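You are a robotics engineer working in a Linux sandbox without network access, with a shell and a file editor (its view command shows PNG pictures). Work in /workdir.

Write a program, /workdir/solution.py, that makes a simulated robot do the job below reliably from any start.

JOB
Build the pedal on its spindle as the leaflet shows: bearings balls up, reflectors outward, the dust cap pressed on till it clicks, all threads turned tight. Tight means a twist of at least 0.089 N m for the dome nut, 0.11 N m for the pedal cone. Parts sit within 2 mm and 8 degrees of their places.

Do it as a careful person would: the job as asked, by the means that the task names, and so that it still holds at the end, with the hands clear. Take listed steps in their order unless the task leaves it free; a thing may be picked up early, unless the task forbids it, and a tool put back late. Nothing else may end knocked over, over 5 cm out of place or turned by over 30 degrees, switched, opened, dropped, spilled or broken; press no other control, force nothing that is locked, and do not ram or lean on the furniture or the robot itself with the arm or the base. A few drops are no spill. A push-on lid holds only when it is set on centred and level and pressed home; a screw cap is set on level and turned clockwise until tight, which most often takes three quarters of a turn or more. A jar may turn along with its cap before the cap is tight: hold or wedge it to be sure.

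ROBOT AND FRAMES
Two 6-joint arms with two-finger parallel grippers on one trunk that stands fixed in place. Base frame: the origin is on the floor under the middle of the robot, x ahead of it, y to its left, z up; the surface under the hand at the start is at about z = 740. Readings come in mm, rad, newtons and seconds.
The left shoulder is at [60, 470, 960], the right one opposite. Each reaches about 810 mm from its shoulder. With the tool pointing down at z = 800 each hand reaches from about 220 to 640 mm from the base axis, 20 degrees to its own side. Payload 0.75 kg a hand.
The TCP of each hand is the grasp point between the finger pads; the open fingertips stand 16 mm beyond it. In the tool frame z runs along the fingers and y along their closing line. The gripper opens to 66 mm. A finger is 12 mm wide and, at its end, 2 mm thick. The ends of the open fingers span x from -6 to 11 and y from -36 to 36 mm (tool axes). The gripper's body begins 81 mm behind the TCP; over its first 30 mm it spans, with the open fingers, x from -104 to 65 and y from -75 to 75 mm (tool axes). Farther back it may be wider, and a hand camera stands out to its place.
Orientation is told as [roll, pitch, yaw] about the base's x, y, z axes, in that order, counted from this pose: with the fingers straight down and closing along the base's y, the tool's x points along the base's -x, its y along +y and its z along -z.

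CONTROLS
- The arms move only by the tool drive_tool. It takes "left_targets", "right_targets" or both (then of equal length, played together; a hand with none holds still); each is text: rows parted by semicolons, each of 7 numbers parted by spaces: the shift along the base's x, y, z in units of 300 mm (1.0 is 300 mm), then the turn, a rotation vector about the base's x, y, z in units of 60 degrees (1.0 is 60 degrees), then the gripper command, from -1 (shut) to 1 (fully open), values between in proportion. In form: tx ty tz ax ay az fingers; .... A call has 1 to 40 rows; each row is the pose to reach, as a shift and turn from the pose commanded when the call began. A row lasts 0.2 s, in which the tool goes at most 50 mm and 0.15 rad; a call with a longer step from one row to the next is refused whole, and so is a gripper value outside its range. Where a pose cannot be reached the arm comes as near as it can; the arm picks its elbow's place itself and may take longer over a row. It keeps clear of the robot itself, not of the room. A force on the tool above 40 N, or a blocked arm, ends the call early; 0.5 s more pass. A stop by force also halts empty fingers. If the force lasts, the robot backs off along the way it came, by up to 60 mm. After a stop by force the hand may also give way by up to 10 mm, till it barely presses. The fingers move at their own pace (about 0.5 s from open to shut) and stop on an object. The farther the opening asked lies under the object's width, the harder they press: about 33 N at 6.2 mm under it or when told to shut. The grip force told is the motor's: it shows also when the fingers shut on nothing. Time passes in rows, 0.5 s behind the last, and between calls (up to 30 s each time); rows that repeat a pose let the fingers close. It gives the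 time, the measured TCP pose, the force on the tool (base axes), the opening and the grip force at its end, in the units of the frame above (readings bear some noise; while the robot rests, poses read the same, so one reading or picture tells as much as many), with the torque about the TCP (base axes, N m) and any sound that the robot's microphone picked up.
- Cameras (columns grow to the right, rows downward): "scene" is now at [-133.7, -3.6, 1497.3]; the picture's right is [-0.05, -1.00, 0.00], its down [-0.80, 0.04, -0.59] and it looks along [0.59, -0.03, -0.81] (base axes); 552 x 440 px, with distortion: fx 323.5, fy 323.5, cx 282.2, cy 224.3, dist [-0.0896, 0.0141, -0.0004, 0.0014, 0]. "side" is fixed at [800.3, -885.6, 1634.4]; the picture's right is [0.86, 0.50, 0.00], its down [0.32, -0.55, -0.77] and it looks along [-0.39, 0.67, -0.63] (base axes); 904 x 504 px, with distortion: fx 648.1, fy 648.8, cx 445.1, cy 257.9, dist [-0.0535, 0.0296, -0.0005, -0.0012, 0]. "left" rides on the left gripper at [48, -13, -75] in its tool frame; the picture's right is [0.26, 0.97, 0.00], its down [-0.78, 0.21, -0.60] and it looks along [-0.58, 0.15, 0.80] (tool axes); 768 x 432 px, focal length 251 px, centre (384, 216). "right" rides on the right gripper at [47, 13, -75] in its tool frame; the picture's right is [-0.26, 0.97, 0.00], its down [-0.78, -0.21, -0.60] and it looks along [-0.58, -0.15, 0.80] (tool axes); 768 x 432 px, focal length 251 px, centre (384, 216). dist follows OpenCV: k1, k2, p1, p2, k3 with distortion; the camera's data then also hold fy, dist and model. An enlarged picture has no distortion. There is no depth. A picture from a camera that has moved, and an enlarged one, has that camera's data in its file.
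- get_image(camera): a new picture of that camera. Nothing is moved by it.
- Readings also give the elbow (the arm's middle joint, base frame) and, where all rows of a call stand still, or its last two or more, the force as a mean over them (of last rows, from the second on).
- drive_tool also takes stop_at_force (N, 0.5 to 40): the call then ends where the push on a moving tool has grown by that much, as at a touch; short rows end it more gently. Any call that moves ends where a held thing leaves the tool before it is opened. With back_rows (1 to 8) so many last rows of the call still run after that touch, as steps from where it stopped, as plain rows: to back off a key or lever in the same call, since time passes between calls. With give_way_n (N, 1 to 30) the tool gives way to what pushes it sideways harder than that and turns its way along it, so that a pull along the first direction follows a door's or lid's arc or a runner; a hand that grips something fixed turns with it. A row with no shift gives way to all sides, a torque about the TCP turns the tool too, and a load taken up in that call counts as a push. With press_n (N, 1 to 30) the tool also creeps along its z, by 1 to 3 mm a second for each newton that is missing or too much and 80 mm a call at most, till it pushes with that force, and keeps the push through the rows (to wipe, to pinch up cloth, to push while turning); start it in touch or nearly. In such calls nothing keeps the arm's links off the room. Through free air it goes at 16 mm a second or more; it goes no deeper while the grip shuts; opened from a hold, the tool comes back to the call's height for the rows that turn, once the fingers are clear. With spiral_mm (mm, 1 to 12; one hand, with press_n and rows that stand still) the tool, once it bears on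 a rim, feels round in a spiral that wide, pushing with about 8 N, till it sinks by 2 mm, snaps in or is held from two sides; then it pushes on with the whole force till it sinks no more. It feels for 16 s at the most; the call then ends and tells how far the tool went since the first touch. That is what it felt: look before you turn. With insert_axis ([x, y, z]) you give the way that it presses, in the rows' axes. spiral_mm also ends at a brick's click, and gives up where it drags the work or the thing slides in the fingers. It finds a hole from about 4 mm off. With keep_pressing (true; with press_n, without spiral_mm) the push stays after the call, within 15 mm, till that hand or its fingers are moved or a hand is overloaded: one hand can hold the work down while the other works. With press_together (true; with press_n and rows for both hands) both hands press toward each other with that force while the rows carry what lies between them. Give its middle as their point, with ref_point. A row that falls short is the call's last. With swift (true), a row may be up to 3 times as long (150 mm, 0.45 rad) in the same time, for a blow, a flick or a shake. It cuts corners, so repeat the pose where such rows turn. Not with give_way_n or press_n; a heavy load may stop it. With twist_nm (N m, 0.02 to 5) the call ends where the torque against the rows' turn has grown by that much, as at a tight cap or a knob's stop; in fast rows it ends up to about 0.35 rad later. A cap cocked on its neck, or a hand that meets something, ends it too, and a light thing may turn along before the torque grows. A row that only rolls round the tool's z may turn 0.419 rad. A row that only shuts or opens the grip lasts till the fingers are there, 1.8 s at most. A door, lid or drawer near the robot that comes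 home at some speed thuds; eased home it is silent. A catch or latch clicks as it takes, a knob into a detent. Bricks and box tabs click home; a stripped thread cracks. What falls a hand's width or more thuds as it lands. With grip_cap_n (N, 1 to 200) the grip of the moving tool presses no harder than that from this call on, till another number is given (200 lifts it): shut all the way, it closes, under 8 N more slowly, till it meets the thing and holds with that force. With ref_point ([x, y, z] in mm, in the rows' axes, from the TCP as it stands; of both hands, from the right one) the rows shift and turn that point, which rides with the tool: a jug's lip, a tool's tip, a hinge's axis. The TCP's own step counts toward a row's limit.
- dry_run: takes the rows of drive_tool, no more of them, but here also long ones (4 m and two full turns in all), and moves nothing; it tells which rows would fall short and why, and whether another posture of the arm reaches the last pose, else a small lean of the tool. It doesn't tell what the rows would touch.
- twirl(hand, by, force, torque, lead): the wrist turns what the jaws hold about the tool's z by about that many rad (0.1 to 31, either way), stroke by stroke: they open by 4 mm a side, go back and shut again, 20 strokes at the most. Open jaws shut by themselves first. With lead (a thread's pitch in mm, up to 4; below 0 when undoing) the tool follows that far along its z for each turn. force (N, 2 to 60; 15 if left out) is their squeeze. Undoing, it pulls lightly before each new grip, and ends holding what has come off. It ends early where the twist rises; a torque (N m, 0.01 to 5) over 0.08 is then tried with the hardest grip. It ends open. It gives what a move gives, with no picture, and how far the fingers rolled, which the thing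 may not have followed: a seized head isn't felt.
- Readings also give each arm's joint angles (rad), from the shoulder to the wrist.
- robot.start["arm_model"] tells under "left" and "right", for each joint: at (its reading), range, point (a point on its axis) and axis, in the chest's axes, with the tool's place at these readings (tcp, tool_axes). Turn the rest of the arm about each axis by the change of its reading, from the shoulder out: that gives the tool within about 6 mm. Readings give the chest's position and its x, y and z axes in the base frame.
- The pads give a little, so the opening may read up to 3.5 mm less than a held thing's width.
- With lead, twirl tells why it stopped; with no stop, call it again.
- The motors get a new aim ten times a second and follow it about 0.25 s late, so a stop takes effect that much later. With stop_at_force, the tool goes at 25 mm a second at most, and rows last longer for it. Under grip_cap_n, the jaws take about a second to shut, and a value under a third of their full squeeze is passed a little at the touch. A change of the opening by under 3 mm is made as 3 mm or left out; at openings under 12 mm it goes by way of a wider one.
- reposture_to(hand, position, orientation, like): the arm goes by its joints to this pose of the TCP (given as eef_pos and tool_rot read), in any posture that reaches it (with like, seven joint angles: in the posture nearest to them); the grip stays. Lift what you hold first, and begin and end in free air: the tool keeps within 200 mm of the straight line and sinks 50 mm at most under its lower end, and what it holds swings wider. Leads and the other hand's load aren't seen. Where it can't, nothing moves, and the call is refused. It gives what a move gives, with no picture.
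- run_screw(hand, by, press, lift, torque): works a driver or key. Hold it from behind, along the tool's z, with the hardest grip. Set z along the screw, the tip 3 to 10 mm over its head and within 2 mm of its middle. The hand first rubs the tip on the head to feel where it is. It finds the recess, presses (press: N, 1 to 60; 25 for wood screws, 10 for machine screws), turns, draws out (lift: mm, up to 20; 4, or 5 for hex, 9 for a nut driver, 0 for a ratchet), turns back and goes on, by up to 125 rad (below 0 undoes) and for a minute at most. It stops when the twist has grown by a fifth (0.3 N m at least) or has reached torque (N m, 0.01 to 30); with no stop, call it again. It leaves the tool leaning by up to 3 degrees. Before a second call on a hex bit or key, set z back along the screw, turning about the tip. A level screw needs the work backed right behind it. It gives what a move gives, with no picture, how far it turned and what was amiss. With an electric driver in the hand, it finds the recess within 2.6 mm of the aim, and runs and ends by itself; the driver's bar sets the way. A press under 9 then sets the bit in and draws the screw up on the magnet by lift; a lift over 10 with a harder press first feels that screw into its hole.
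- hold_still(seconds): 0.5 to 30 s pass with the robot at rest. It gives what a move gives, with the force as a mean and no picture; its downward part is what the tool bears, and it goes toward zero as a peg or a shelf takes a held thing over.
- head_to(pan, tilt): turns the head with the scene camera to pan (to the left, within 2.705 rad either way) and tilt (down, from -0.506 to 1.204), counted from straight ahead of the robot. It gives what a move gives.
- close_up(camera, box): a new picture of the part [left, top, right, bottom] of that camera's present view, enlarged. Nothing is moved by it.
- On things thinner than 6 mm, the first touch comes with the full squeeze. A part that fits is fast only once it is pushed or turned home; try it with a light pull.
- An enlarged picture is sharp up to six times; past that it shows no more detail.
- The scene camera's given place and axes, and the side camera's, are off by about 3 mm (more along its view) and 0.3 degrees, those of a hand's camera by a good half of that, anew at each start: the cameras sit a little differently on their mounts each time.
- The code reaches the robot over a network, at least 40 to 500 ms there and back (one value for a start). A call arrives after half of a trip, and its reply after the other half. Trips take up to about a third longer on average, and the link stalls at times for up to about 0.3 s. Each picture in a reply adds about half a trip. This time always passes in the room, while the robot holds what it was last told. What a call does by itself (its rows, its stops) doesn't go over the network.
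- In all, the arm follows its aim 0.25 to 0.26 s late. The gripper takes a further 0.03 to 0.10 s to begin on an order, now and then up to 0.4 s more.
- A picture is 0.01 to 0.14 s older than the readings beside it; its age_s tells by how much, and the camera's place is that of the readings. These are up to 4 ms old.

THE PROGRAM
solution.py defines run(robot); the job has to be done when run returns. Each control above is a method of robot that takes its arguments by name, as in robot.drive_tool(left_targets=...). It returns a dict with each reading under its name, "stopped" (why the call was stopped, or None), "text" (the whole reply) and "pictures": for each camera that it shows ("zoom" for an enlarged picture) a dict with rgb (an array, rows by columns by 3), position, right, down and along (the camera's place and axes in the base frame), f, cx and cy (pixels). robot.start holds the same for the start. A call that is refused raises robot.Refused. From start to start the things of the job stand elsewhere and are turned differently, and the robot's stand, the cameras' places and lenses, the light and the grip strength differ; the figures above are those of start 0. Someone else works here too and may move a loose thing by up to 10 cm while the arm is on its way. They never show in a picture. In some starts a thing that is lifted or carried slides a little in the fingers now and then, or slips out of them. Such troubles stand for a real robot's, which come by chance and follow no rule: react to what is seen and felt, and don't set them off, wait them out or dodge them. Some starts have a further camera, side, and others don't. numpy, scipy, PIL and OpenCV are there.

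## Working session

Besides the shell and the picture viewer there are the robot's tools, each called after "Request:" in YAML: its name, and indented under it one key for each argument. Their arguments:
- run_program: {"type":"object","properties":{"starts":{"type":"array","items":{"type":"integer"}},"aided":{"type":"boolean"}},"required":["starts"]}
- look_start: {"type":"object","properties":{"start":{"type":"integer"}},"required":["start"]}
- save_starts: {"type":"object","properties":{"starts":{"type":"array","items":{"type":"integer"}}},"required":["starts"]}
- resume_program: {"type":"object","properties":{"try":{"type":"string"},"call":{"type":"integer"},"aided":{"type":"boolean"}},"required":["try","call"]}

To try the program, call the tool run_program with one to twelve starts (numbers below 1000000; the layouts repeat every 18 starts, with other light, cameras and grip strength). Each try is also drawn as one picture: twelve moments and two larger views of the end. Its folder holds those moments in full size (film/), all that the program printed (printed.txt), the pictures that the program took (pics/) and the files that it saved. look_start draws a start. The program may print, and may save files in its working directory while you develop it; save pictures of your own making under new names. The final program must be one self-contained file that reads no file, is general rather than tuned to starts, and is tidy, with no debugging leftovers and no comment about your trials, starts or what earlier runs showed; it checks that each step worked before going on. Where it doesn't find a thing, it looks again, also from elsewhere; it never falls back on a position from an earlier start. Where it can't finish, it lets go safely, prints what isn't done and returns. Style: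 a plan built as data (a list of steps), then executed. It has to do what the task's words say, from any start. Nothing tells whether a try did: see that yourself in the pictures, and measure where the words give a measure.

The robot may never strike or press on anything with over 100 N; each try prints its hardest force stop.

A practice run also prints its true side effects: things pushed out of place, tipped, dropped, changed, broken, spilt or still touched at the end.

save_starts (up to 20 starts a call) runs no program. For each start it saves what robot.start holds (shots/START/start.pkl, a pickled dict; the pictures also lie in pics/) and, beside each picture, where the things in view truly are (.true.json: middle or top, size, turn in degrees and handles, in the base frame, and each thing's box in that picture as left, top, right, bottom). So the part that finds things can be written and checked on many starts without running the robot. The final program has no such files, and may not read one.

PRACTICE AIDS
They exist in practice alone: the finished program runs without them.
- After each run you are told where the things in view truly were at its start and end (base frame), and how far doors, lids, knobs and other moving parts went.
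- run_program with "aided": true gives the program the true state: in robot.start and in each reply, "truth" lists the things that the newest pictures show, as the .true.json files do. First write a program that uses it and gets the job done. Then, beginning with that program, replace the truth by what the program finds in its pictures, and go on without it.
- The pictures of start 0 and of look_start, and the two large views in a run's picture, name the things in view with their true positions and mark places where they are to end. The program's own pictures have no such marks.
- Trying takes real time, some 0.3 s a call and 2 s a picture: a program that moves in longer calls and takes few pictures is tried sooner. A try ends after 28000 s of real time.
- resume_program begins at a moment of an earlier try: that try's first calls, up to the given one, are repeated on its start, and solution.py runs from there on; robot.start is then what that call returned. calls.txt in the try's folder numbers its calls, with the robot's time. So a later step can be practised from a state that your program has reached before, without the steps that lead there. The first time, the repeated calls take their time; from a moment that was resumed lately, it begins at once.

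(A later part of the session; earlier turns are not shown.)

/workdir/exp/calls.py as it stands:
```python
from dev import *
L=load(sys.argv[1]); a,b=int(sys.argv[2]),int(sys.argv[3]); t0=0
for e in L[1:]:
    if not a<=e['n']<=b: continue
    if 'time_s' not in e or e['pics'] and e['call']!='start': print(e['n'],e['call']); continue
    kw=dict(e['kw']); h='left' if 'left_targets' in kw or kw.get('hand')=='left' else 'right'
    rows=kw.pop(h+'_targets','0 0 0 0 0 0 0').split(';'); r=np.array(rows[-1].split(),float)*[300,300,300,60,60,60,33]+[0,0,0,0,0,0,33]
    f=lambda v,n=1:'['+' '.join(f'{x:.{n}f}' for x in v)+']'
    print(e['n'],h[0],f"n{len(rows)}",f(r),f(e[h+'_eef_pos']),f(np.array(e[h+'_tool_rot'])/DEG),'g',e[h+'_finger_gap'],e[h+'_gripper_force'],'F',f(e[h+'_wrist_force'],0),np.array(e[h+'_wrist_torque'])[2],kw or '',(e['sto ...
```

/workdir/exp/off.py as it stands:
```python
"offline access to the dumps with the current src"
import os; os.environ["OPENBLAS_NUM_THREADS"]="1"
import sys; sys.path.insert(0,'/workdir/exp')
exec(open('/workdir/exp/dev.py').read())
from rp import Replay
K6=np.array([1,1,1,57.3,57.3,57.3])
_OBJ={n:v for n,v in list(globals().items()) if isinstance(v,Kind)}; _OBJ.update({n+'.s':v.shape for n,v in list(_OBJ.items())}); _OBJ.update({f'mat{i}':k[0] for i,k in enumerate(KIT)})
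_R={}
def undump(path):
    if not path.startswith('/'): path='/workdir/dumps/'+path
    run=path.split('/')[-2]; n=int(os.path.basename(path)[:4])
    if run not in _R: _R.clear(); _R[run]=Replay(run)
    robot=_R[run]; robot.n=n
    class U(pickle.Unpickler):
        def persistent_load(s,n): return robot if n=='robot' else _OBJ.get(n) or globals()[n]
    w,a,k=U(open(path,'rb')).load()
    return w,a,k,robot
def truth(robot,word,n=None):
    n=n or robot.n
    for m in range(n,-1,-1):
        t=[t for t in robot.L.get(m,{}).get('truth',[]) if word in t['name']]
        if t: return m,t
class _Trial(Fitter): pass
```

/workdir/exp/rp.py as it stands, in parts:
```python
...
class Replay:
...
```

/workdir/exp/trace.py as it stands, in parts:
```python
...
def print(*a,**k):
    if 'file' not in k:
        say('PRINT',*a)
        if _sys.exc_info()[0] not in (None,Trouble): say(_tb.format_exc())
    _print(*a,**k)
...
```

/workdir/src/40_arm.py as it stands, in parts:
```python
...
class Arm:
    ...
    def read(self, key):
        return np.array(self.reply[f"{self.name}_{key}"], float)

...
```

Request:
run_program:
  starts: [90,91,92,93,94,95,97,99,101,103,105,106]
  aided: true

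```text
start 90: the program ran to its end; ended at 1541 s after 1239 calls; force stops 0; side effects: none; picture: runs/043_start90/film.png
truly, at the start (base frame, mm): pedal spindle middle [371.0, -68.0, 805.0], turned -86.0 degrees; blue seal middle [313.0, -188.0, 758.0], turned -95.0 degrees; pedal bearing middle [308.0, -245.0, 760.0], turned -95.0 degrees; studded end plate middle [484.0, 87.0, 789.0], turned -7.0 degrees; pedal barrel middle [431.0, 136.0, 782.0], turned 151.0 degrees; rubber tread block middle [378.0, 132.0, 782.0], turned 58.0 degrees; amber reflector middle [418.0, -334.0, 779.0], turned -95.0 degrees; rubber tread block middle [484.0, 163.0, 782.0], turned -27.0 degrees; amber reflector middle [413.0, -382.0, 779.0], turned -95.0 degrees; outer end plate middle [379.0, 280.0, 762.0], turned -99.0 degrees; pedal washer middle [303.0, -305.0, 759.0], turned -95.0 degrees; pedal washer middle [298.0, -359.0, 759.0], turned -95.0 degrees; pedal bearing middle [362.0, -305.0, 760.0], turned -95.0 degrees; dome nut middle [369.0, -272.0, 756.0], turned -50.0 degrees; dome nut middle [376.0, -228.0, 756.0], turned -180.0 degrees; pedal cone middle [358.0, -175.0, 753.0], turned 104.0 degrees
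truly, at the end (base frame, mm): pedal spindle middle [283.0, -2.0, 805.0], turned -85.0 degrees; blue seal middle [283.0, -2.0, 775.0], turned -84.0 degrees; pedal bearing middle [283.0, -2.0, 780.0], turned -84.0 degrees; studded end plate middle [283.0, -2.0, 822.0], turned -86.0 degrees; pedal barrel middle [283.0, -2.0, 818.0], turned 121.0 degrees; rubber tread block middle [286.0, -35.0, 818.0], turned -86.0 degrees; amber reflector middle [286.0, -44.0, 821.0], turned -87.0 degrees; rubber tread block middle [281.0, 31.0, 818.0], turned 94.0 degrees; amber reflector middle [280.0, 38.0, 821.0], turned -85.0 degrees; outer end plate middle [283.0, -2.0, 855.0], turned -86.0 degrees; pedal washer middle [286.0, -35.0, 855.0], turned -65.0 degrees; pedal washer middle [280.0, 29.0, 855.0], turned 25.0 degrees; pedal bearing middle [283.0, -2.0, 857.0], turned -54.0 degrees; dome nut middle [286.0, -34.0, 863.0], turned 48.0 degrees; dome nut middle [281.0, 30.0, 863.0], turned -130.0 degrees; pedal cone middle [283.0, -2.0, 865.0], turned -75.0 degrees
The pedal is built.

start 91: the program ran to its end; ended at 1613 s after 1261 calls; force stops 5, the hardest at 40 N; side effects: none; picture: runs/043_start91/film.png
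truly, at the start (base frame, mm): pedal spindle middle [522.0, -14.0, 805.0], turned -58.0 degrees; blue seal middle [370.0, -141.0, 758.0], turned -102.0 degrees; pedal bearing middle [358.0, -197.0, 760.0], turned -102.0 degrees; studded end plate middle [642.0, 215.0, 785.0], turned -9.0 degrees; pedal barrel middle [528.0, 149.0, 782.0], turned -177.0 degrees; rubber tread block middle [509.0, 237.0, 782.0], turned 75.0 degrees; amber reflector middle [457.0, -298.0, 779.0], turned -102.0 degrees; rubber tread block middle [473.0, 177.0, 782.0], turned -170.0 degrees; amber reflector middle [447.0, -345.0, 779.0], turned -102.0 degrees; outer end plate middle [479.0, 298.0, 762.0], turned -104.0 degrees; pedal washer middle [346.0, -255.0, 759.0], turned -102.0 degrees; pedal washer middle [335.0, -309.0, 759.0], turned -102.0 degrees; pedal bearing middle [405.0, -262.0, 760.0], turned -102.0 degrees; dome nut middle [456.0, -229.0, 756.0], turned 90.0 degrees; dome nut middle [400.0, -203.0, 756.0], turned -46.0 degrees; pedal cone middle [310.0, -201.0, 744.0], turned -75.0 degrees
truly, at the end (base frame, mm): pedal spindle middle [316.0, 1.0, 805.0], turned -52.0 degrees; blue seal middle [316.0, 1.0, 775.0], turned -82.0 degrees; pedal bearing middle [316.0, 1.0, 780.0], turned -82.0 degrees; studded end plate middle [316.0, 1.0, 822.0], turned -53.0 degrees; pedal barrel middle [316.0, 1.0, 818.0], turned 162.0 degrees; rubber tread block middle [296.0, 27.0, 818.0], turned 128.0 degrees; amber reflector middle [340.0, -33.0, 821.0], turned -54.0 degrees; rubber tread block middle [335.0, -26.0, 818.0], turned -54.0 degrees; amber reflector middle [291.0, 34.0, 821.0], turned -52.0 degrees; outer end plate middle [316.0, 1.0, 855.0], turned -54.0 degrees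; pedal washer middle [335.0, -24.0, 855.0], turned -93.0 degrees; pedal washer middle [297.0, 27.0, 855.0], turned -90.0 degrees; pedal bearing middle [316.0, 1.0, 857.0], turned -83.0 degrees; dome nut middle [297.0, 26.0, 863.0], turned 167.0 degrees; dome nut middle [335.0, -25.0, 862.0], turned 70.0 degrees; pedal cone middle [316.0, 1.0, 865.0], turned 114.0 degrees
The pedal is built.

start 92: the program ran to its end; ended at 2181 s after 1668 calls; force stops 1, the hardest at 40 N; side effects: none; picture: runs/043_start92/film.png
truly, at the start (base frame, mm): pedal spindle middle [525.0, -39.0, 805.0], turned 69.0 degrees; blue seal middle [378.0, -158.0, 758.0], turned -101.0 degrees; pedal bearing middle [367.0, -214.0, 760.0], turned -101.0 degrees; studded end plate middle [614.0, 316.0, 791.0], turned 103.0 degrees; pedal barrel middle [532.0, 225.0, 782.0], turned -135.0 degrees; rubber tread block middle [571.0, 128.0, 782.0], turned 143.0 degrees; amber reflector middle [467.0, -315.0, 779.0], turned -101.0 degrees; rubber tread block middle [527.0, 165.0, 782.0], turned -44.0 degrees; amber reflector middle [458.0, -362.0, 779.0], turned -101.0 degrees; outer end plate middle [503.0, 286.0, 762.0], turned -106.0 degrees; pedal washer middle [356.0, -273.0, 759.0], turned -101.0 degrees; pedal washer middle [346.0, -327.0, 759.0], turned -101.0 degrees; pedal bearing middle [415.0, -279.0, 760.0], turned -101.0 degrees; dome nut middle [461.0, -233.0, 756.0], turned 105.0 degrees; dome nut middle [493.0, -278.0, 756.0], turned 17.0 degrees; pedal cone middle [301.0, -326.0, 750.0], turned 81.0 degrees
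truly, at the end (base frame, mm): pedal spindle middle [316.0, -7.0, 805.0], turned 66.0 degrees; blue seal middle [316.0, -7.0, 775.0], turned -82.0 degrees; pedal bearing middle [316.0, -7.0, 780.0], turned -82.0 degrees; studded end plate middle [316.0, -7.0, 822.0], turned 65.0 degrees; pedal barrel middle [316.0, -7.0, 818.0], turned -161.0 degrees; rubber tread block middle [329.0, 23.0, 818.0], turned 66.0 degrees; amber reflector middle [332.0, 30.0, 821.0], turned -114.0 degrees; rubber tread block middle [301.0, -37.0, 818.0], turned -114.0 degrees; amber reflector middle [298.0, -44.0, 821.0], turned -114.0 degrees; outer end plate middle [316.0, -7.0, 855.0], turned -115.0 degrees; pedal washer middle [340.0, 26.0, 855.0], turned -22.0 degrees; pedal washer middle [302.0, -35.0, 855.0], turned -89.0 degrees; pedal bearing middle [316.0, -7.0, 857.0], turned -69.0 degrees; dome nut middle [302.0, -36.0, 863.0], turned -158.0 degrees; dome nut middle [329.0, 22.0, 862.0], turned -34.0 degrees; pedal cone middle [316.0, -7.0, 865.0], turned -77.0 degrees
screw on the cone: the cone would not turn tight
The pedal is built.

start 93: the program ran to its end; ended at 2705 s after 993 calls; force stops 0; side effects: none; picture: runs/043_start93/film.png
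truly, at the start (base frame, mm): pedal spindle middle [457.0, -59.0, 805.0], turned 179.0 degrees; blue seal middle [443.0, -171.0, 758.0], turned -83.0 degrees; pedal bearing middle [450.0, -228.0, 760.0], turned -83.0 degrees; studded end plate middle [610.0, 89.0, 780.0], turned 79.0 degrees; pedal barrel middle [408.0, 196.0, 782.0], turned -152.0 degrees; rubber tread block middle [476.0, 241.0, 782.0], turned -8.0 degrees; amber reflector middle [576.0, -293.0, 779.0], turned -83.0 degrees; rubber tread block middle [465.0, 166.0, 782.0], turned -40.0 degrees; amber reflector middle [582.0, -340.0, 779.0], turned -83.0 degrees; outer end plate middle [384.0, 292.0, 762.0], turned -81.0 degrees; pedal washer middle [458.0, -287.0, 759.0], turned -83.0 degrees; pedal washer middle [464.0, -342.0, 759.0], turned -83.0 degrees; pedal bearing middle [515.0, -275.0, 760.0], turned -83.0 degrees; dome nut middle [510.0, -185.0, 756.0], turned 15.0 degrees; dome nut middle [545.0, -262.0, 756.0], turned -175.0 degrees; pedal cone middle [512.0, -393.0, 744.0], turned -77.0 degrees
truly, at the end (base frame, mm): pedal spindle middle [339.0, -4.0, 805.0], turned -179.0 degrees; blue seal middle [338.0, -4.0, 775.0], turned -57.0 degrees; pedal bearing middle [339.0, -4.0, 780.0], turned -57.0 degrees; studded end plate middle [340.0, 12.0, 887.0], turned -6.0 degrees; pedal barrel middle [408.0, 196.0, 782.0], turned -152.0 degrees; rubber tread block middle [476.0, 241.0, 782.0], turned -8.0 degrees; amber reflector middle [576.0, -293.0, 779.0], turned -83.0 degrees; rubber tread block middle [465.0, 166.0, 782.0], turned -40.0 degrees; amber reflector middle [582.0, -340.0, 779.0], turned -83.0 degrees; outer end plate middle [384.0, 292.0, 762.0], turned -81.0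 degrees; pedal washer middle [458.0, -287.0, 759.0], turned -83.0 degrees; pedal washer middle [464.0, -342.0, 759.0], turned -83.0 degrees; pedal bearing middle [515.0, -275.0, 760.0], turned -83.0 degrees; dome nut middle [510.0, -185.0, 756.0], turned 15.0 degrees; dome nut middle [545.0, -262.0, 756.0], turned -175.0 degrees; pedal cone middle [512.0, -393.0, 744.0], turned -77.0 degrees
fit the studded plate: stopped in row 1 (left hand): the held thing left the tool; the commanded pose is now the measured one
fit the studded plate: the studded plate was not found
fit the studded plate: the studded plate was not found
fit the studded plate: the studded plate was not found
fit the studded plate: the studded plate was not found
fit the studded plate: the studded plate is not where it was
fit the studded plate: the studded plate was not found
Not done: fit the studded plate; fit the barrel; fit the first tread block; fit the second tread block; fit the first reflector; fit the second reflector; fit the outer plate; fit the first washer; fit the second washer; screw on the first dome nut; screw on the second dome nut; fit the outer bearing; screw on the cone; press on the dust cap

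start 94: the program ran to its end; ended at 1636 s after 1259 calls; force stops 0; side effects: none; picture: runs/043_start94/film.png
truly, at the start (base frame, mm): pedal spindle middle [434.0, -35.0, 805.0], turned 154.0 degrees; blue seal middle [324.0, -164.0, 758.0], turned -88.0 degrees; pedal bearing middle [326.0, -221.0, 760.0], turned -88.0 degrees; studded end plate middle [518.0, 292.0, 785.0], turned 149.0 degrees; pedal barrel middle [387.0, 261.0, 782.0], turned 116.0 degrees; rubber tread block middle [377.0, 174.0, 782.0], turned -156.0 degrees; amber reflector middle [446.0, -296.0, 779.0], turned -88.0 degrees; rubber tread block middle [334.0, 132.0, 782.0], turned -90.0 degrees; amber reflector middle [448.0, -344.0, 779.0], turned -88.0 degrees; outer end plate middle [335.0, 289.0, 762.0], turned -90.0 degrees; pedal washer middle [328.0, -281.0, 759.0], turned -88.0 degrees; pedal washer middle [330.0, -336.0, 759.0], turned -88.0 degrees; pedal bearing middle [387.0, -273.0, 760.0], turned -88.0 degrees; dome nut middle [460.0, -244.0, 756.0], turned 164.0 degrees; dome nut middle [359.0, -177.0, 756.0], turned 33.0 degrees; pedal cone middle [296.0, -386.0, 750.0], turned -67.0 degrees
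truly, at the end (base frame, mm): pedal spindle middle [323.0, 3.0, 805.0], turned 154.0 degrees; blue seal middle [323.0, 3.0, 775.0], turned -86.0 degrees; pedal bearing middle [323.0, 2.0, 780.0], turned -56.0 degrees; studded end plate middle [323.0, 3.0, 822.0], turned 153.0 degrees; pedal barrel middle [323.0, 3.0, 818.0], turned 86.0 degrees; rubber tread block middle [352.0, -12.0, 818.0], turned -29.0 degrees; amber reflector middle [286.0, 23.0, 821.0], turned -31.0 degrees; rubber tread block middle [293.0, 18.0, 818.0], turned 149.0 degrees; amber reflector middle [359.0, -16.0, 821.0], turned 151.0 degrees; outer end plate middle [323.0, 3.0, 855.0], turned -28.0 degrees; pedal washer middle [294.0, 17.0, 855.0], turned -101.0 degrees; pedal washer middle [351.0, -13.0, 855.0], turned 48.0 degrees; pedal bearing middle [323.0, 3.0, 857.0], turned -42.0 degrees; dome nut middle [351.0, -12.0, 863.0], turned -66.0 degrees; dome nut middle [294.0, 17.0, 863.0], turned 109.0 degrees; pedal cone middle [323.0, 3.0, 865.0], turned -60.0 degrees
The pedal is built.

start 95: the program ran to its end; ended at 1853 s after 1448 calls; force stops 0; side effects: none; picture: runs/043_start95/film.png
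truly, at the start (base frame, mm): pedal spindle middle [477.0, 121.0, 805.0], turned -22.0 degrees; blue seal middle [467.0, -68.0, 758.0], turned -77.0 degrees; pedal bearing middle [480.0, -123.0, 760.0], turned -77.0 degrees; studded end plate middle [584.0, 470.0, 785.0], turned 47.0 degrees; pedal barrel middle [491.0, 278.0, 782.0], turned 11.0 degrees; rubber tread block middle [499.0, 322.0, 782.0], turned -117.0 degrees; amber reflector middle [612.0, -175.0, 779.0], turned -77.0 degrees; rubber tread block middle [464.0, 371.0, 782.0], turned 103.0 degrees; amber reflector middle [623.0, -221.0, 779.0], turned -77.0 degrees; outer end plate middle [411.0, 428.0, 762.0], turned -81.0 degrees; pedal washer middle [494.0, -182.0, 759.0], turned -77.0 degrees; pedal washer middle [506.0, -235.0, 759.0], turned -77.0 degrees; pedal bearing middle [550.0, -163.0, 760.0], turned -77.0 degrees; dome nut middle [579.0, -138.0, 756.0], turned -100.0 degrees; dome nut middle [522.0, -92.0, 756.0], turned 27.0 degrees; pedal cone middle [608.0, -269.0, 750.0], turned 7.0 degrees
truly, at the end (base frame, mm): pedal spindle middle [420.0, 88.0, 805.0], turned -20.0 degrees; blue seal middle [420.0, 88.0, 775.0], turned -17.0 degrees; pedal bearing middle [420.0, 88.0, 780.0], turned 19.0 degrees; studded end plate middle [420.0, 89.0, 822.0], turned -21.0 degrees; pedal barrel middle [420.0, 88.0, 818.0], turned -11.0 degrees; rubber tread block middle [389.0, 100.0, 818.0], turned 158.0 degrees; amber reflector middle [459.0, 74.0, 821.0], turned -21.0 degrees; rubber tread block middle [451.0, 77.0, 818.0], turned -21.0 degrees; amber reflector middle [381.0, 103.0, 821.0], turned -22.0 degrees; outer end plate middle [420.0, 88.0, 855.0], turned -21.0 degrees; pedal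 washer middle [449.0, 78.0, 855.0], turned -114.0 degrees; pedal washer middle [389.0, 100.0, 855.0], turned 53.0 degrees; pedal bearing middle [420.0, 88.0, 857.0], turned -82.0 degrees; dome nut middle [390.0, 100.0, 863.0], turned 152.0 degrees; dome nut middle [450.0, 77.0, 863.0], turned -46.0 degrees; pedal cone middle [420.0, 88.0, 865.0], turned -51.0 degrees
The pedal is built.

start 97: the program ran to its end; ended at 2456 s after 1475 calls; force stops 0; side effects: none; picture: runs/043_start97/film.png
truly, at the start (base frame, mm): pedal spindle middle [443.0, 10.0, 805.0], turned -102.0 degrees; blue seal middle [403.0, -135.0, 758.0], turned -87.0 degrees; pedal bearing middle [406.0, -192.0, 760.0], turned -87.0 degrees; studded end plate middle [605.0, 296.0, 749.0], turned -80.0 degrees; pedal barrel middle [453.0, 211.0, 782.0], turned 36.0 degrees; rubber tread block middle [450.0, 271.0, 782.0], turned -88.0 degrees; amber reflector middle [526.0, -266.0, 779.0], turned -87.0 degrees; rubber tread block middle [447.0, 159.0, 782.0], turned 27.0 degrees; amber reflector middle [529.0, -314.0, 779.0], turned -87.0 degrees; outer end plate middle [400.0, 314.0, 762.0], turned -90.0 degrees; pedal washer middle [408.0, -252.0, 759.0], turned -87.0 degrees; pedal washer middle [411.0, -307.0, 759.0], turned -87.0 degrees; pedal bearing middle [467.0, -244.0, 760.0], turned -87.0 degrees; dome nut middle [521.0, -227.0, 756.0], turned -28.0 degrees; dome nut middle [470.0, -126.0, 756.0], turned -26.0 degrees; pedal cone middle [546.0, -354.0, 749.0], turned -13.0 degrees
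truly, at the end (base frame, mm): pedal spindle middle [311.0, -4.0, 805.0], turned -109.0 degrees; blue seal middle [311.0, -4.0, 775.0], turned -79.0 degrees; pedal bearing middle [311.0, -4.0, 780.0], turned -49.0 degrees; studded end plate middle [311.0, -4.0, 822.0], turned -110.0 degrees; pedal barrel middle [311.0, -4.0, 818.0], turned 18.0 degrees; rubber tread block middle [299.0, -35.0, 818.0], turned -109.0 degrees; amber reflector middle [296.0, -43.0, 821.0], turned -109.0 degrees; rubber tread block middle [322.0, 27.0, 818.0], turned 69.0 degrees; amber reflector middle [325.0, 35.0, 821.0], turned -112.0 degrees; outer end plate middle [311.0, -4.0, 855.0], turned -110.0 degrees; pedal washer middle [300.0, -34.0, 855.0], turned -53.0 degrees; pedal washer middle [321.0, 26.0, 855.0], turned -152.0 degrees; pedal bearing middle [310.0, -4.0, 857.0], turned -49.0 degrees; dome nut middle [300.0, -34.0, 863.0], turned 4.0 degrees; dome nut middle [322.0, 26.0, 863.0], turned -20.0 degrees; pedal cone middle [311.0, -4.0, 865.0], turned 125.0 degrees
fit the studded plate: the studded plate is not where it was
screw on the cone: the cone is not where it was
The pedal is built.

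start 99: the program ran to its end; ended at 3899 s after 2397 calls; force stops 0; side effects: pedal cone is still touched; picture: runs/043_start99/film.png
truly, at the start (base frame, mm): pedal spindle middle [426.0, -55.0, 805.0], turned -82.0 degrees; blue seal middle [415.0, -218.0, 758.0], turned -87.0 degrees; pedal bearing middle [418.0, -275.0, 760.0], turned -87.0 degrees; studded end plate middle [609.0, 245.0, 791.0], turned 147.0 degrees; pedal barrel middle [531.0, 97.0, 782.0], turned 73.0 degrees; rubber tread block middle [465.0, 154.0, 782.0], turned 87.0 degrees; amber reflector middle [539.0, -348.0, 779.0], turned -87.0 degrees; rubber tread block middle [560.0, 151.0, 782.0], turned 74.0 degrees; amber reflector middle [542.0, -396.0, 779.0], turned -87.0 degrees; outer end plate middle [469.0, 243.0, 762.0], turned -93.0 degrees; pedal washer middle [422.0, -335.0, 759.0], turned -87.0 degrees; pedal washer middle [425.0, -390.0, 759.0], turned -87.0 degrees; pedal bearing middle [480.0, -326.0, 760.0], turned -87.0 degrees; dome nut middle [459.0, -233.0, 756.0], turned 115.0 degrees; dome nut middle [477.0, -265.0, 756.0], turned -87.0 degrees; pedal cone middle [422.0, -440.0, 750.0], turned -68.0 degrees
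truly, at the end (base frame, mm): pedal spindle middle [344.0, -30.0, 805.0], turned -76.0 degrees; blue seal middle [344.0, -30.0, 775.0], turned -82.0 degrees; pedal bearing middle [344.0, -30.0, 780.0], turned -46.0 degrees; studded end plate middle [344.0, -30.0, 823.0], turned 103.0 degrees; pedal barrel middle [344.0, -30.0, 818.0], turned 45.0 degrees; rubber tread block middle [351.0, -62.0, 818.0], turned -77.0 degrees; amber reflector middle [352.0, -71.0, 821.0], turned -77.0 degrees; rubber tread block middle [336.0, 2.0, 818.0], turned 103.0 degrees; amber reflector middle [334.0, 9.0, 821.0], turned -77.0 degrees; outer end plate middle [344.0, -30.0, 855.0], turned -78.0 degrees; pedal washer middle [351.0, -61.0, 855.0], turned -39.0 degrees; pedal washer middle [337.0, 1.0, 855.0], turned -50.0 degrees; pedal bearing middle [343.0, -30.0, 857.0], turned -47.0 degrees; dome nut middle [351.0, -61.0, 863.0], turned 150.0 degrees; dome nut middle [336.0, 1.0, 863.0], turned 16.0 degrees; pedal cone middle [344.0, -30.0, 865.0], turned -117.0 degrees
fit the second tread block: stopped in row 5 (left hand): the held thing left the tool; the commanded pose is now the measured one
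fit the second tread block: the tread block could not be taken as it must go on
fit the second tread block: the tread block could not be taken as it must go on
fit the second tread block: the tread block could not be made out
fit the second tread block: the tread block could not be made out
fit the second tread block: the tread block could not be taken as it must go on
screw on the cone: the cone left the fingers

start 101: the program ran to its end; ended at 2329 s after 1380 calls; force stops 0; side effects: none; picture: runs/043_start101/film.png
truly, at the start (base frame, mm): pedal spindle middle [419.0, 78.0, 805.0], turned 149.0 degrees; blue seal middle [334.0, -64.0, 758.0], turned -92.0 degrees; pedal bearing middle [332.0, -120.0, 760.0], turned -92.0 degrees; studded end plate middle [557.0, 352.0, 780.0], turned 87.0 degrees; pedal barrel middle [483.0, 234.0, 782.0], turned 73.0 degrees; rubber tread block middle [426.0, 345.0, 782.0], turned -78.0 degrees; amber reflector middle [446.0, -205.0, 779.0], turned -92.0 degrees; rubber tread block middle [415.0, 233.0, 782.0], turned 4.0 degrees; amber reflector middle [444.0, -253.0, 779.0], turned -92.0 degrees; outer end plate middle [373.0, 380.0, 762.0], turned -92.0 degrees; pedal washer middle [330.0, -180.0, 759.0], turned -92.0 degrees; pedal washer middle [328.0, -235.0, 759.0], turned -92.0 degrees; pedal bearing middle [389.0, -178.0, 760.0], turned -92.0 degrees; dome nut middle [467.0, -112.0, 756.0], turned -75.0 degrees; dome nut middle [406.0, -129.0, 756.0], turned 63.0 degrees; pedal cone middle [338.0, -286.0, 750.0], turned -4.0 degrees
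truly, at the end (base frame, mm): pedal spindle middle [420.0, 79.0, 805.0], turned 148.0 degrees; blue seal middle [420.0, 79.0, 775.0], turned -94.0 degrees; pedal bearing middle [420.0, 78.0, 780.0], turned -95.0 degrees; studded end plate middle [419.0, 79.0, 822.0], turned -32.0 degrees; pedal barrel middle [420.0, 78.0, 818.0], turned 40.0 degrees; rubber tread block middle [391.0, 97.0, 818.0], turned 149.0 degrees; amber reflector middle [384.0, 101.0, 821.0], turned -32.0 degrees; rubber tread block middle [447.0, 61.0, 818.0], turned -33.0 degrees; amber reflector middle [453.0, 57.0, 821.0], turned -34.0 degrees; outer end plate middle [420.0, 78.0, 855.0], turned -33.0 degrees; pedal washer middle [392.0, 96.0, 855.0], turned 64.0 degrees; pedal washer middle [447.0, 62.0, 855.0], turned 24.0 degrees; pedal bearing middle [420.0, 79.0, 858.0], turned -4.0 degrees; dome nut middle [446.0, 62.0, 863.0], turned -32.0 degrees; dome nut middle [392.0, 96.0, 863.0], turned -77.0 degrees; pedal cone middle [420.0, 79.0, 865.0], turned 22.0 degrees
The pedal is built.

start 103: the program ran to its end; ended at 2705 s after 1636 calls; force stops 2, the hardest at 40 N; side effects: none; picture: runs/043_start103/film.png
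truly, at the start (base frame, mm): pedal spindle middle [454.0, 6.0, 805.0], turned -137.0 degrees; blue seal middle [372.0, -154.0, 758.0], turned -88.0 degrees; pedal bearing middle [374.0, -211.0, 760.0], turned -88.0 degrees; studded end plate middle [551.0, 287.0, 785.0], turned -144.0 degrees; pedal barrel middle [369.0, 160.0, 782.0], turned 86.0 degrees; rubber tread block middle [432.0, 166.0, 782.0], turned 6.0 degrees; amber reflector middle [493.0, -288.0, 779.0], turned -88.0 degrees; rubber tread block middle [491.0, 162.0, 782.0], turned -2.0 degrees; amber reflector middle [494.0, -336.0, 779.0], turned -88.0 degrees; outer end plate middle [377.0, 300.0, 762.0], turned -88.0 degrees; pedal washer middle [375.0, -271.0, 759.0], turned -88.0 degrees; pedal washer middle [377.0, -326.0, 759.0], turned -88.0 degrees; pedal bearing middle [434.0, -265.0, 760.0], turned -88.0 degrees; dome nut middle [498.0, -254.0, 756.0], turned 27.0 degrees; dome nut middle [453.0, -218.0, 756.0], turned 127.0 degrees; pedal cone middle [509.0, -392.0, 744.0], turned -31.0 degrees
truly, at the end (base frame, mm): pedal spindle middle [317.0, -14.0, 805.0], turned -139.0 degrees; blue seal middle [317.0, -14.0, 775.0], turned -80.0 degrees; pedal bearing middle [317.0, -15.0, 780.0], turned -81.0 degrees; studded end plate middle [317.0, -14.0, 822.0], turned -140.0 degrees; pedal barrel middle [317.0, -14.0, 818.0], turned 39.0 degrees; rubber tread block middle [342.0, 7.0, 818.0], turned 40.0 degrees; amber reflector middle [285.0, -41.0, 821.0], turned -141.0 degrees; rubber tread block middle [292.0, -36.0, 818.0], turned -141.0 degrees; amber reflector middle [348.0, 12.0, 821.0], turned -139.0 degrees; outer end plate middle [317.0, -14.0, 855.0], turned -140.0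 degrees; pedal washer middle [293.0, -35.0, 855.0], turned -46.0 degrees; pedal washer middle [341.0, 7.0, 855.0], turned -49.0 degrees; pedal bearing middle [317.0, -14.0, 857.0], turned -65.0 degrees; dome nut middle [342.0, 6.0, 863.0], turned 50.0 degrees; dome nut middle [293.0, -35.0, 863.0], turned -112.0 degrees; pedal cone middle [317.0, -14.0, 865.0], turned 14.0 degrees
screw on the cone: the cone would not turn tight
The pedal is built.

start 105: the program ran to its end; ended at 988 s after 933 calls; force stops 1, the hardest at 40 N; side effects: none; picture: runs/043_start105/film.png
truly, at the start (base frame, mm): pedal spindle middle [347.0, 144.0, 805.0], turned 162.0 degrees; blue seal middle [300.0, -7.0, 758.0], turned -83.0 degrees; pedal bearing middle [307.0, -64.0, 760.0], turned -83.0 degrees; studded end plate middle [455.0, 235.0, 749.0], turned -133.0 degrees; pedal barrel middle [314.0, 356.0, 782.0], turned 128.0 degrees; rubber tread block middle [372.0, 407.0, 782.0], turned -65.0 degrees; amber reflector middle [433.0, -129.0, 779.0], turned -83.0 degrees; rubber tread block middle [319.0, 403.0, 782.0], turned 53.0 degrees; amber reflector middle [439.0, -176.0, 779.0], turned -83.0 degrees; outer end plate middle [247.0, 451.0, 762.0], turned -85.0 degrees; pedal washer middle [314.0, -123.0, 759.0], turned -83.0 degrees; pedal washer middle [321.0, -178.0, 759.0], turned -83.0 degrees; pedal bearing middle [372.0, -111.0, 760.0], turned -83.0 degrees; dome nut middle [428.0, 5.0, 756.0], turned 124.0 degrees; dome nut middle [445.0, -80.0, 756.0], turned 59.0 degrees; pedal cone middle [359.0, 19.0, 753.0], turned -177.0 degrees
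truly, at the end (base frame, mm): pedal spindle middle [347.0, 144.0, 805.0], turned 162.0 degrees; blue seal middle [347.0, 144.0, 775.0], turned -81.0 degrees; pedal bearing middle [347.0, 144.0, 780.0], turned -47.0 degrees; studded end plate middle [346.0, 144.0, 823.0], turned 161.0 degrees; pedal barrel middle [347.0, 144.0, 818.0], turned 104.0 degrees; rubber tread block middle [315.0, 155.0, 819.0], turned 162.0 degrees; amber reflector middle [308.0, 157.0, 822.0], turned 162.0 degrees; rubber tread block middle [377.0, 133.0, 818.0], turned -19.0 degrees; amber reflector middle [385.0, 131.0, 821.0], turned -19.0 degrees; outer end plate middle [247.0, 451.0, 762.0], turned -85.0 degrees; pedal washer middle [314.0, -123.0, 759.0], turned -83.0 degrees; pedal washer middle [321.0, -178.0, 759.0], turned -83.0 degrees; pedal bearing middle [372.0, -111.0, 760.0], turned -83.0 degrees; dome nut middle [428.0, 5.0, 756.0], turned 124.0 degrees; dome nut middle [445.0, -80.0, 756.0], turned 59.0 degrees; pedal cone middle [359.0, 19.0, 753.0], turned -177.0 degrees
fit the studded plate: the studded plate is not where it was
fit the second reflector: the reflector is not in its seat
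fit the second reflector: the reflector cannot be reached
fit the outer plate: the fingers missed the outer plate
fit the outer plate: the fingers missed the outer plate
fit the outer plate: the fingers missed the outer plate
fit the outer plate: the fingers missed the outer plate
fit the outer plate: the fingers missed the outer plate
fit the outer plate: the fingers missed the outer plate
fit the outer plate: the fingers missed the outer plate
Not done: fit the outer plate; fit the first washer; fit the second washer; screw on the first dome nut; screw on the second dome nut; fit the outer bearing; screw on the cone; press on the dust cap

start 106: the program ran to its end; ended at 1643 s after 1252 calls; force stops 0; side effects: none; picture: runs/043_start106/film.png
truly, at the start (base frame, mm): pedal spindle middle [390.0, -68.0, 805.0], turned -143.0 degrees; blue seal middle [256.0, -224.0, 758.0], turned -92.0 degrees; pedal bearing middle [254.0, -281.0, 760.0], turned -92.0 degrees; studded end plate middle [435.0, 170.0, 789.0], turned 159.0 degrees; pedal barrel middle [350.0, 194.0, 782.0], turned -119.0 degrees; rubber tread block middle [322.0, 148.0, 782.0], turned -51.0 degrees; amber reflector middle [368.0, -366.0, 779.0], turned -92.0 degrees; rubber tread block middle [420.0, 112.0, 782.0], turned 42.0 degrees; amber reflector middle [366.0, -414.0, 779.0], turned -92.0 degrees; outer end plate middle [308.0, 254.0, 762.0], turned -95.0 degrees; pedal washer middle [252.0, -341.0, 759.0], turned -92.0 degrees; pedal washer middle [249.0, -396.0, 759.0], turned -92.0 degrees; pedal bearing middle [311.0, -339.0, 760.0], turned -92.0 degrees; dome nut middle [324.0, -306.0, 756.0], turned 162.0 degrees; dome nut middle [301.0, -232.0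, 756.0], turned -118.0 degrees; pedal cone middle [345.0, -444.0, 753.0], turned 34.0 degrees
truly, at the end (base frame, mm): pedal spindle middle [301.0, -26.0, 805.0], turned -143.0 degrees; blue seal middle [301.0, -26.0, 775.0], turned -23.0 degrees; pedal bearing middle [301.0, -26.0, 780.0], turned -84.0 degrees; studded end plate middle [300.0, -26.0, 822.0], turned -144.0 degrees; pedal barrel middle [300.0, -26.0, 818.0], turned -116.0 degrees; rubber tread block middle [274.0, -46.0, 818.0], turned -144.0 degrees; amber reflector middle [267.0, -50.0, 821.0], turned -144.0 degrees; rubber tread block middle [327.0, -7.0, 818.0], turned 33.0 degrees; amber reflector middle [334.0, -3.0, 821.0], turned -147.0 degrees; outer end plate middle [301.0, -26.0, 855.0], turned 36.0 degrees; pedal washer middle [275.0, -45.0, 855.0], turned 150.0 degrees; pedal washer middle [327.0, -7.0, 855.0], turned -151.0 degrees; pedal bearing middle [301.0, -26.0, 857.0], turned -113.0 degrees; dome nut middle [275.0, -45.0, 863.0], turned -47.0 degrees; dome nut middle [326.0, -7.0, 863.0], turned -17.0 degrees; pedal cone middle [301.0, -26.0, 865.0], turned -139.0 degrees
The pedal is built.
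```

```bash
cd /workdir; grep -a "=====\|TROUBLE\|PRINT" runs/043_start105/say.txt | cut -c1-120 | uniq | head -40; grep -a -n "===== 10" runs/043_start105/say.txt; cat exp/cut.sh
```

```text
[0] ===== 0 find the parts real 0 cpu 1
[18] ===== 1 bring the jig within reach real 149 cpu 39
[19] ===== 2 fit the seal real 150 cpu 39
[92] ===== 3 fit the inner bearing real 231 cpu 44
[152] ===== 4 fit the studded plate real 312 cpu 48
[182] TROUBLE the studded plate is not where it was
[182] PRINT fit the studded plate: the studded plate is not where it was
[257] ===== 5 fit the barrel real 438 cpu 68
[300] ===== 6 fit the first tread block real 491 cpu 72
[363] ===== 7 fit the second tread block real 574 cpu 77
[429] ===== 8 fit the first reflector real 650 cpu 81
[494] ===== 9 fit the second reflector real 728 cpu 85
[625] TROUBLE the reflector is not in its seat
[625] PRINT fit the second reflector: the reflector is not in its seat
[638] TROUBLE no way to take the reflector was found
[641] TROUBLE no way to take the reflector was found
[647] TROUBLE no way to take the reflector was found
[647] TROUBLE the reflector cannot be reached
[647] PRINT fit the second reflector: the reflector cannot be reached
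[665] ===== 10 fit the outer plate real 1037 cpu 114
[699] TROUBLE the fingers missed the outer plate
[699] PRINT fit the outer plate: the fingers missed the outer plate
[744] TROUBLE the fingers missed the outer plate
[744] PRINT fit the outer plate: the fingers missed the outer plate
[778] TROUBLE the fingers missed the outer plate
[778] PRINT fit the outer plate: the fingers missed the outer plate
[819] TROUBLE the fingers missed the outer plate
[819] PRINT fit the outer plate: the fingers missed the outer plate
[858] TROUBLE the fingers missed the outer plate
[858] PRINT fit the outer plate: the fingers missed the outer plate
[894] TROUBLE the fingers missed the outer plate
[894] PRINT fit the outer plate: the fingers missed the outer plate
[930] TROUBLE the fingers missed the outer plate
[930] PRINT fit the outer plate: the fingers missed the outer plate
[933] PRINT Not done: fit the outer plate; fit the first washer; fit the second washer; screw on the first dome nut; scr
762:[665] ===== 10 fit the outer plate real 1037 cpu 114
#!/bin/bash
# cut.sh RUN a b [drop-regex]: log lines of calls a..b
awk -F'[][]' -v a=$2 -v b=$3 '$2+0>=a && $2+0<=b' /workdir/runs/$1/say.txt | grep -vE "^ |${4:-look|inhand|refit}" | cut -c1-150
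```

```bash
cd /workdir && exp/cut.sh 043_start105 665 745 "bands" | cut -c1-140; cd exp; python3 calls.py 043_start105 692 702 | cut -c1-220
```

```text
[665] ===== 10 fit the outer plate real 1037 cpu 114
[665] PLAN outer plate: left w31.4 pitch-5 pick lean-5 az-85 put lean-5 az-19 at [346 142 851] final=True cost 2.7 cpu 0.1
[667]   travel [249 441 837] miss [-2 0 -0 0 0 -0] cpu 0.0
[669]  look mat 0.81 [-0.6 0.2 0.6 0.3 -0.2 -0.4]
[669]   refit outer plate 0.97 [-0.3 -0.6 1.8 0.1 -0.0 0.5]
[670]   glide [-0.6 -0.5 -4.6 -0.3 0.1 -0.1] F [3 0 8] 39.6
[672]  look mat 0.83 [-0.4 0.5 -0.2 0.1 0.4 -0.4]
[672]   refit outer plate 0.96 [-0.0 0.1 0.1 0.2 0.1 -0.5]
[683]   settle 11 [-0.6 0.5 -2.5 0.7 -0.7 0.3]
[684]   glide [-0.3 2.5 -19.3 0.8 -0.8 0.5] F [4 1 7] 39.6
[686]  look mat 0.82 [0.3 0.1 -0.1 0.1 0.1 -0.1]
[686]   refit outer plate 0.95 [0.1 0.1 0.1 0.1 0.1 -0.1]
[698]   settle 12 [-0.0 3.2 -19.6 0.8 -0.8 0.7]
[699]   fingers 22.4 -> 22.6 0.0N [3.3 -1.1 19.6 0.4 0.8 -0.0]
[699] TROUBLE the fingers missed the outer plate
[699] PRINT fit the outer plate: the fingers missed the outer plate
[699] RECOVER 1 TRUE [-100 307 22] tilt 0 yaw 113
[700]   fingers 39.4 -> 39.6 0.1N [4.7 -0.8 20.6 0.1 0.7 -0.0]
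[701]   travel [300 480 1010] miss [-19 5 -25 -2 1 -0] cpu 0.0
[708] TRACK [0 0 0] [0 0 0] [0 0 0] jig at [346 142] 161 [([347.0, 144.0], 162.0)] [0.17, 0.17, 0.42, 0.31, 0.59, 0.8]
[710]   match outer plate 1.02 [248 450 759] tilt 0
[710] PLAN outer plate: left w31.4 pitch-5 pick lean-5 az-85 put lean-5 az-19 at [346 142 851] final=True cost 2.7 cpu 0.0
[712]   travel [248 440 837] miss [9 -3 10 -1 -2 0] cpu 0.0
[714]  look mat 0.86 [-0.1 -0.2 -0.1 -0.0 -0.1 0.1]
[714]   refit outer plate 0.97 [-0.1 -0.3 1.8 0.2 0.0 0.1]
[715]   glide [14.2 -1.6 -24.9 -1.0 -3.1 0.1] F [1 -1 7] 39.6
[717]  look mat 0.86 [-0.0 0.3 -0.2 0.1 0.1 -0.1]
[717]   refit outer plate 0.96 [-0.1 -0.1 0.4 0.2 0.0 -0.0]
[731]   settle 14 [19.4 -0.6 -20.2 -0.9 -5.4 0.7]
[732]   glide [33.3 -2.4 -50.6 -2.0 -8.5 0.7] F [1 -2 4] 39.6
[734]  look mat 0.84 [0.0 0.3 -0.1 -0.0 -0.0 0.0]
[734]   refit outer plate 0.89 [-0.2 0.1 -0.4 0.0 0.0 -0.0]
[743]   settle 9 [33.5 -2.9 -52.7 -1.9 -8.4 0.6]
[744]   fingers 22.4 -> 22.6 0.1N [-19.3 5.6 48.7 4.1 7.7 0.3]
[744] TROUBLE the fingers missed the outer plate
[744] PRINT fit the outer plate: the fingers missed the outer plate
[744] RECOVER 2 TRUE [-100 307 22] tilt 0 yaw 113
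[745]   fingers 39.4 -> 39.6 0.0N [-16.9 2.7 49.8 3.9 7.4 0.5]
692 l n1 [-1.5 0.3 -0.4 0.0 0.2 0.0 39.4] [245.2 444.8 791.5] [0.2 2.4 -83.2] g 39.6 0.1 F [4 0 7] 0.06  
693 l n1 [-0.5 0.1 -0.2 0.0 0.1 0.0 39.4] [245.2 444.4 791.5] [0.2 2.4 -83.3] g 39.6 0.1 F [2 2 4] 0.02  
694 l n1 [-0.5 0.0 -0.2 0.1 0.1 -0.0 39.4] [245.1 444.3 791.5] [0.2 2.4 -83.3] g 39.6 0.0 F [2 -1 4] 0.07  
695 l n1 [-0.5 0.1 -0.2 0.0 0.1 -0.0 39.4] [245.1 444.3 791.5] [0.2 2.4 -83.3] g 39.6 0.1 F [1 -0 4] 0.03  
696 l n1 [-0.5 0.1 -0.2 0.0 0.1 0.0 39.4] [245.1 444.3 791.5] [0.2 2.4 -83.3] g 39.6 0.1 F [2 0 3] 0.09  
697 l n1 [-0.5 0.1 -0.2 0.0 0.1 0.0 39.4] [245.1 444.3 791.5] [0.2 2.4 -83.3] g 39.6 0.0 F [2 -0 4] 0.06  
698 l n1 [-0.2 0.1 -0.0 0.0 0.0 0.0 39.4] [245.1 444.3 791.5] [0.2 2.4 -83.3] g 39.6 0.0 F [3 0 4] 0.02  
699 l n2 [12.2 -3.7 24.1 -0.6 -1.0 -0.6 22.4] [248.4 442.2 810.9] [-0.6 2.5 -83.6] g 22.6 0.0 F [-1 2 -10] -0.06  
700 l n2 [4.2 -2.0 19.1 0.1 0.8 -0.2 39.4] [253.2 440.5 831.4] [-1.3 2.4 -83.9] g 39.6 0.1 F [-0 1 -9] -0.02  
701 l n19 [58.4 34.7 205.0 -4.9 -3.1 85.0 39.4] [317.1 472.6 1032.9] [-1.1 -2.0 0.4] g 39.6 0.1 F [-6 -1 -7] -0.02  
702 l n1 [0.0 0.0 0.0 0.0 0.0 0.0 33.0] [301.1 478.6 1005.8] [-0.2 1.3 0.2] g 39.6 0.0 F [10 -0 4] 0.06 {'hand': 'left', 'position': [np.float64(300.0), np.float64(480.0), np.float64(1010.0)], 'orientation': [0, 0, 0]} 
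```

```bash
cd /workdir && python3 - <<'EOF'
import sys; sys.argv=['x']
exec(open('/workdir/exp/off.py').read())
r=Replay('043_start105')
for n in (670,683,684,690,698,715,731,732,743):
    e=r.L[n]; print(n,np.round(e['left_joint angles'],3),e['left_eef_pos'],e['left_elbow'],e['stopped'])
print(r.L[684]['text'])
print([ (j['range']) for j in r.L[0]['arm_model']['left']['joints']] if 'joints' in r.L[0]['arm_model']['left'] else r.L[0]['arm_model']['left'].keys())
EOF
```

```text
670 [ 0.19 -0.04  0.    2.7  -0.12  0.5  -1.14] [245.1, 446.0, 797.9] [106.0, 461.0, 1261.9] None
683 [ 0.18 -0.02  0.    2.69 -0.09  0.48 -1.19] [246.0, 445.2, 794.1] [112.0, 460.9, 1261.1] None
684 [ 0.18 -0.01  0.    2.69 -0.09  0.47 -1.19] [245.6, 444.7, 793.0] [114.0, 460.0, 1261.0] None
690 [ 0.18 -0.01  0.    2.7  -0.09  0.47 -1.19] [245.2, 444.8, 791.5] [116.0, 460.1, 1260.8] None
698 [ 0.18 -0.01  0.    2.7  -0.09  0.47 -1.19] [245.1, 444.3, 791.5] [116.0, 460.1, 1260.8] None
715 [ 0.2  -0.14  0.    2.69 -0.09  0.65 -1.18] [230.8, 445.4, 817.4] [76.1, 467.0, 1265.1] None
731 [ 0.21 -0.1   0.    2.69 -0.07  0.65 -1.2 ] [226.4, 443.9, 811.3] [86.8, 464.0, 1265.0] None
732 [ 0.21 -0.16  0.    2.69 -0.07  0.77 -1.2 ] [212.4, 446.0, 823.3] [70.2, 467.9, 1266.1] None
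743 [ 0.21 -0.16  0.    2.69 -0.07  0.77 -1.2 ] [212.6, 446.4, 823.1] [70.2, 467.9, 1266.1] None
time_s: 760.7
left_eef_pos: [245.6, 444.7, 793.0]
left_tool_rot: [0.003, 0.042, -1.45]
left_wrist_force: [3.7, 1.2, 6.9]
left_wrist_torque: [0.05, 0.29, 0.1]
left_finger_gap: 39.6
left_gripper_force: 0.1
left_joint angles: [0.18, -0.014, 0.0, 2.695, -0.093, 0.473, -1.189]
left_elbow: [114.0, 460.0, 1261.0]
left hand out of reach, approached as far as the arm can: row 3 (row 3: the arm would meet the robot's body; short by 10.0 mm and 0.017 rad)
right_eef_pos: [300.1, -479.0, 1004.5]
right_tool_rot: [0.005, 0.024, 0.005]
right_wrist_force: [-0.7, 0.5, -0.4]
right_wrist_torque: [-0.03, -0.19, -0.02]
right_finger_gap: 21.1
right_gripper_force: 0.1
right_joint angles: [-0.04, -0.356, 0.0, 2.121, 0.005, 1.403, -0.047]
right_elbow: [10.9, -468.2, 1262.0]
left joints allow a turn about the tool's z of: [0.175, -2.618]
chest position: [-0.0, -0.0, 960.0]
chest axes: [[1.0, 0.0, 0.0], [0.0, 1.0, 0.0], [0.0, 0.0, 1.0]]
head pan, tilt: [0.002, 0.922]
stops so far: 1, the hardest at 40 N
dict_keys(['at', 'range', 'point', 'axis', 'slides', 'tcp', 'tool_axes'])
```

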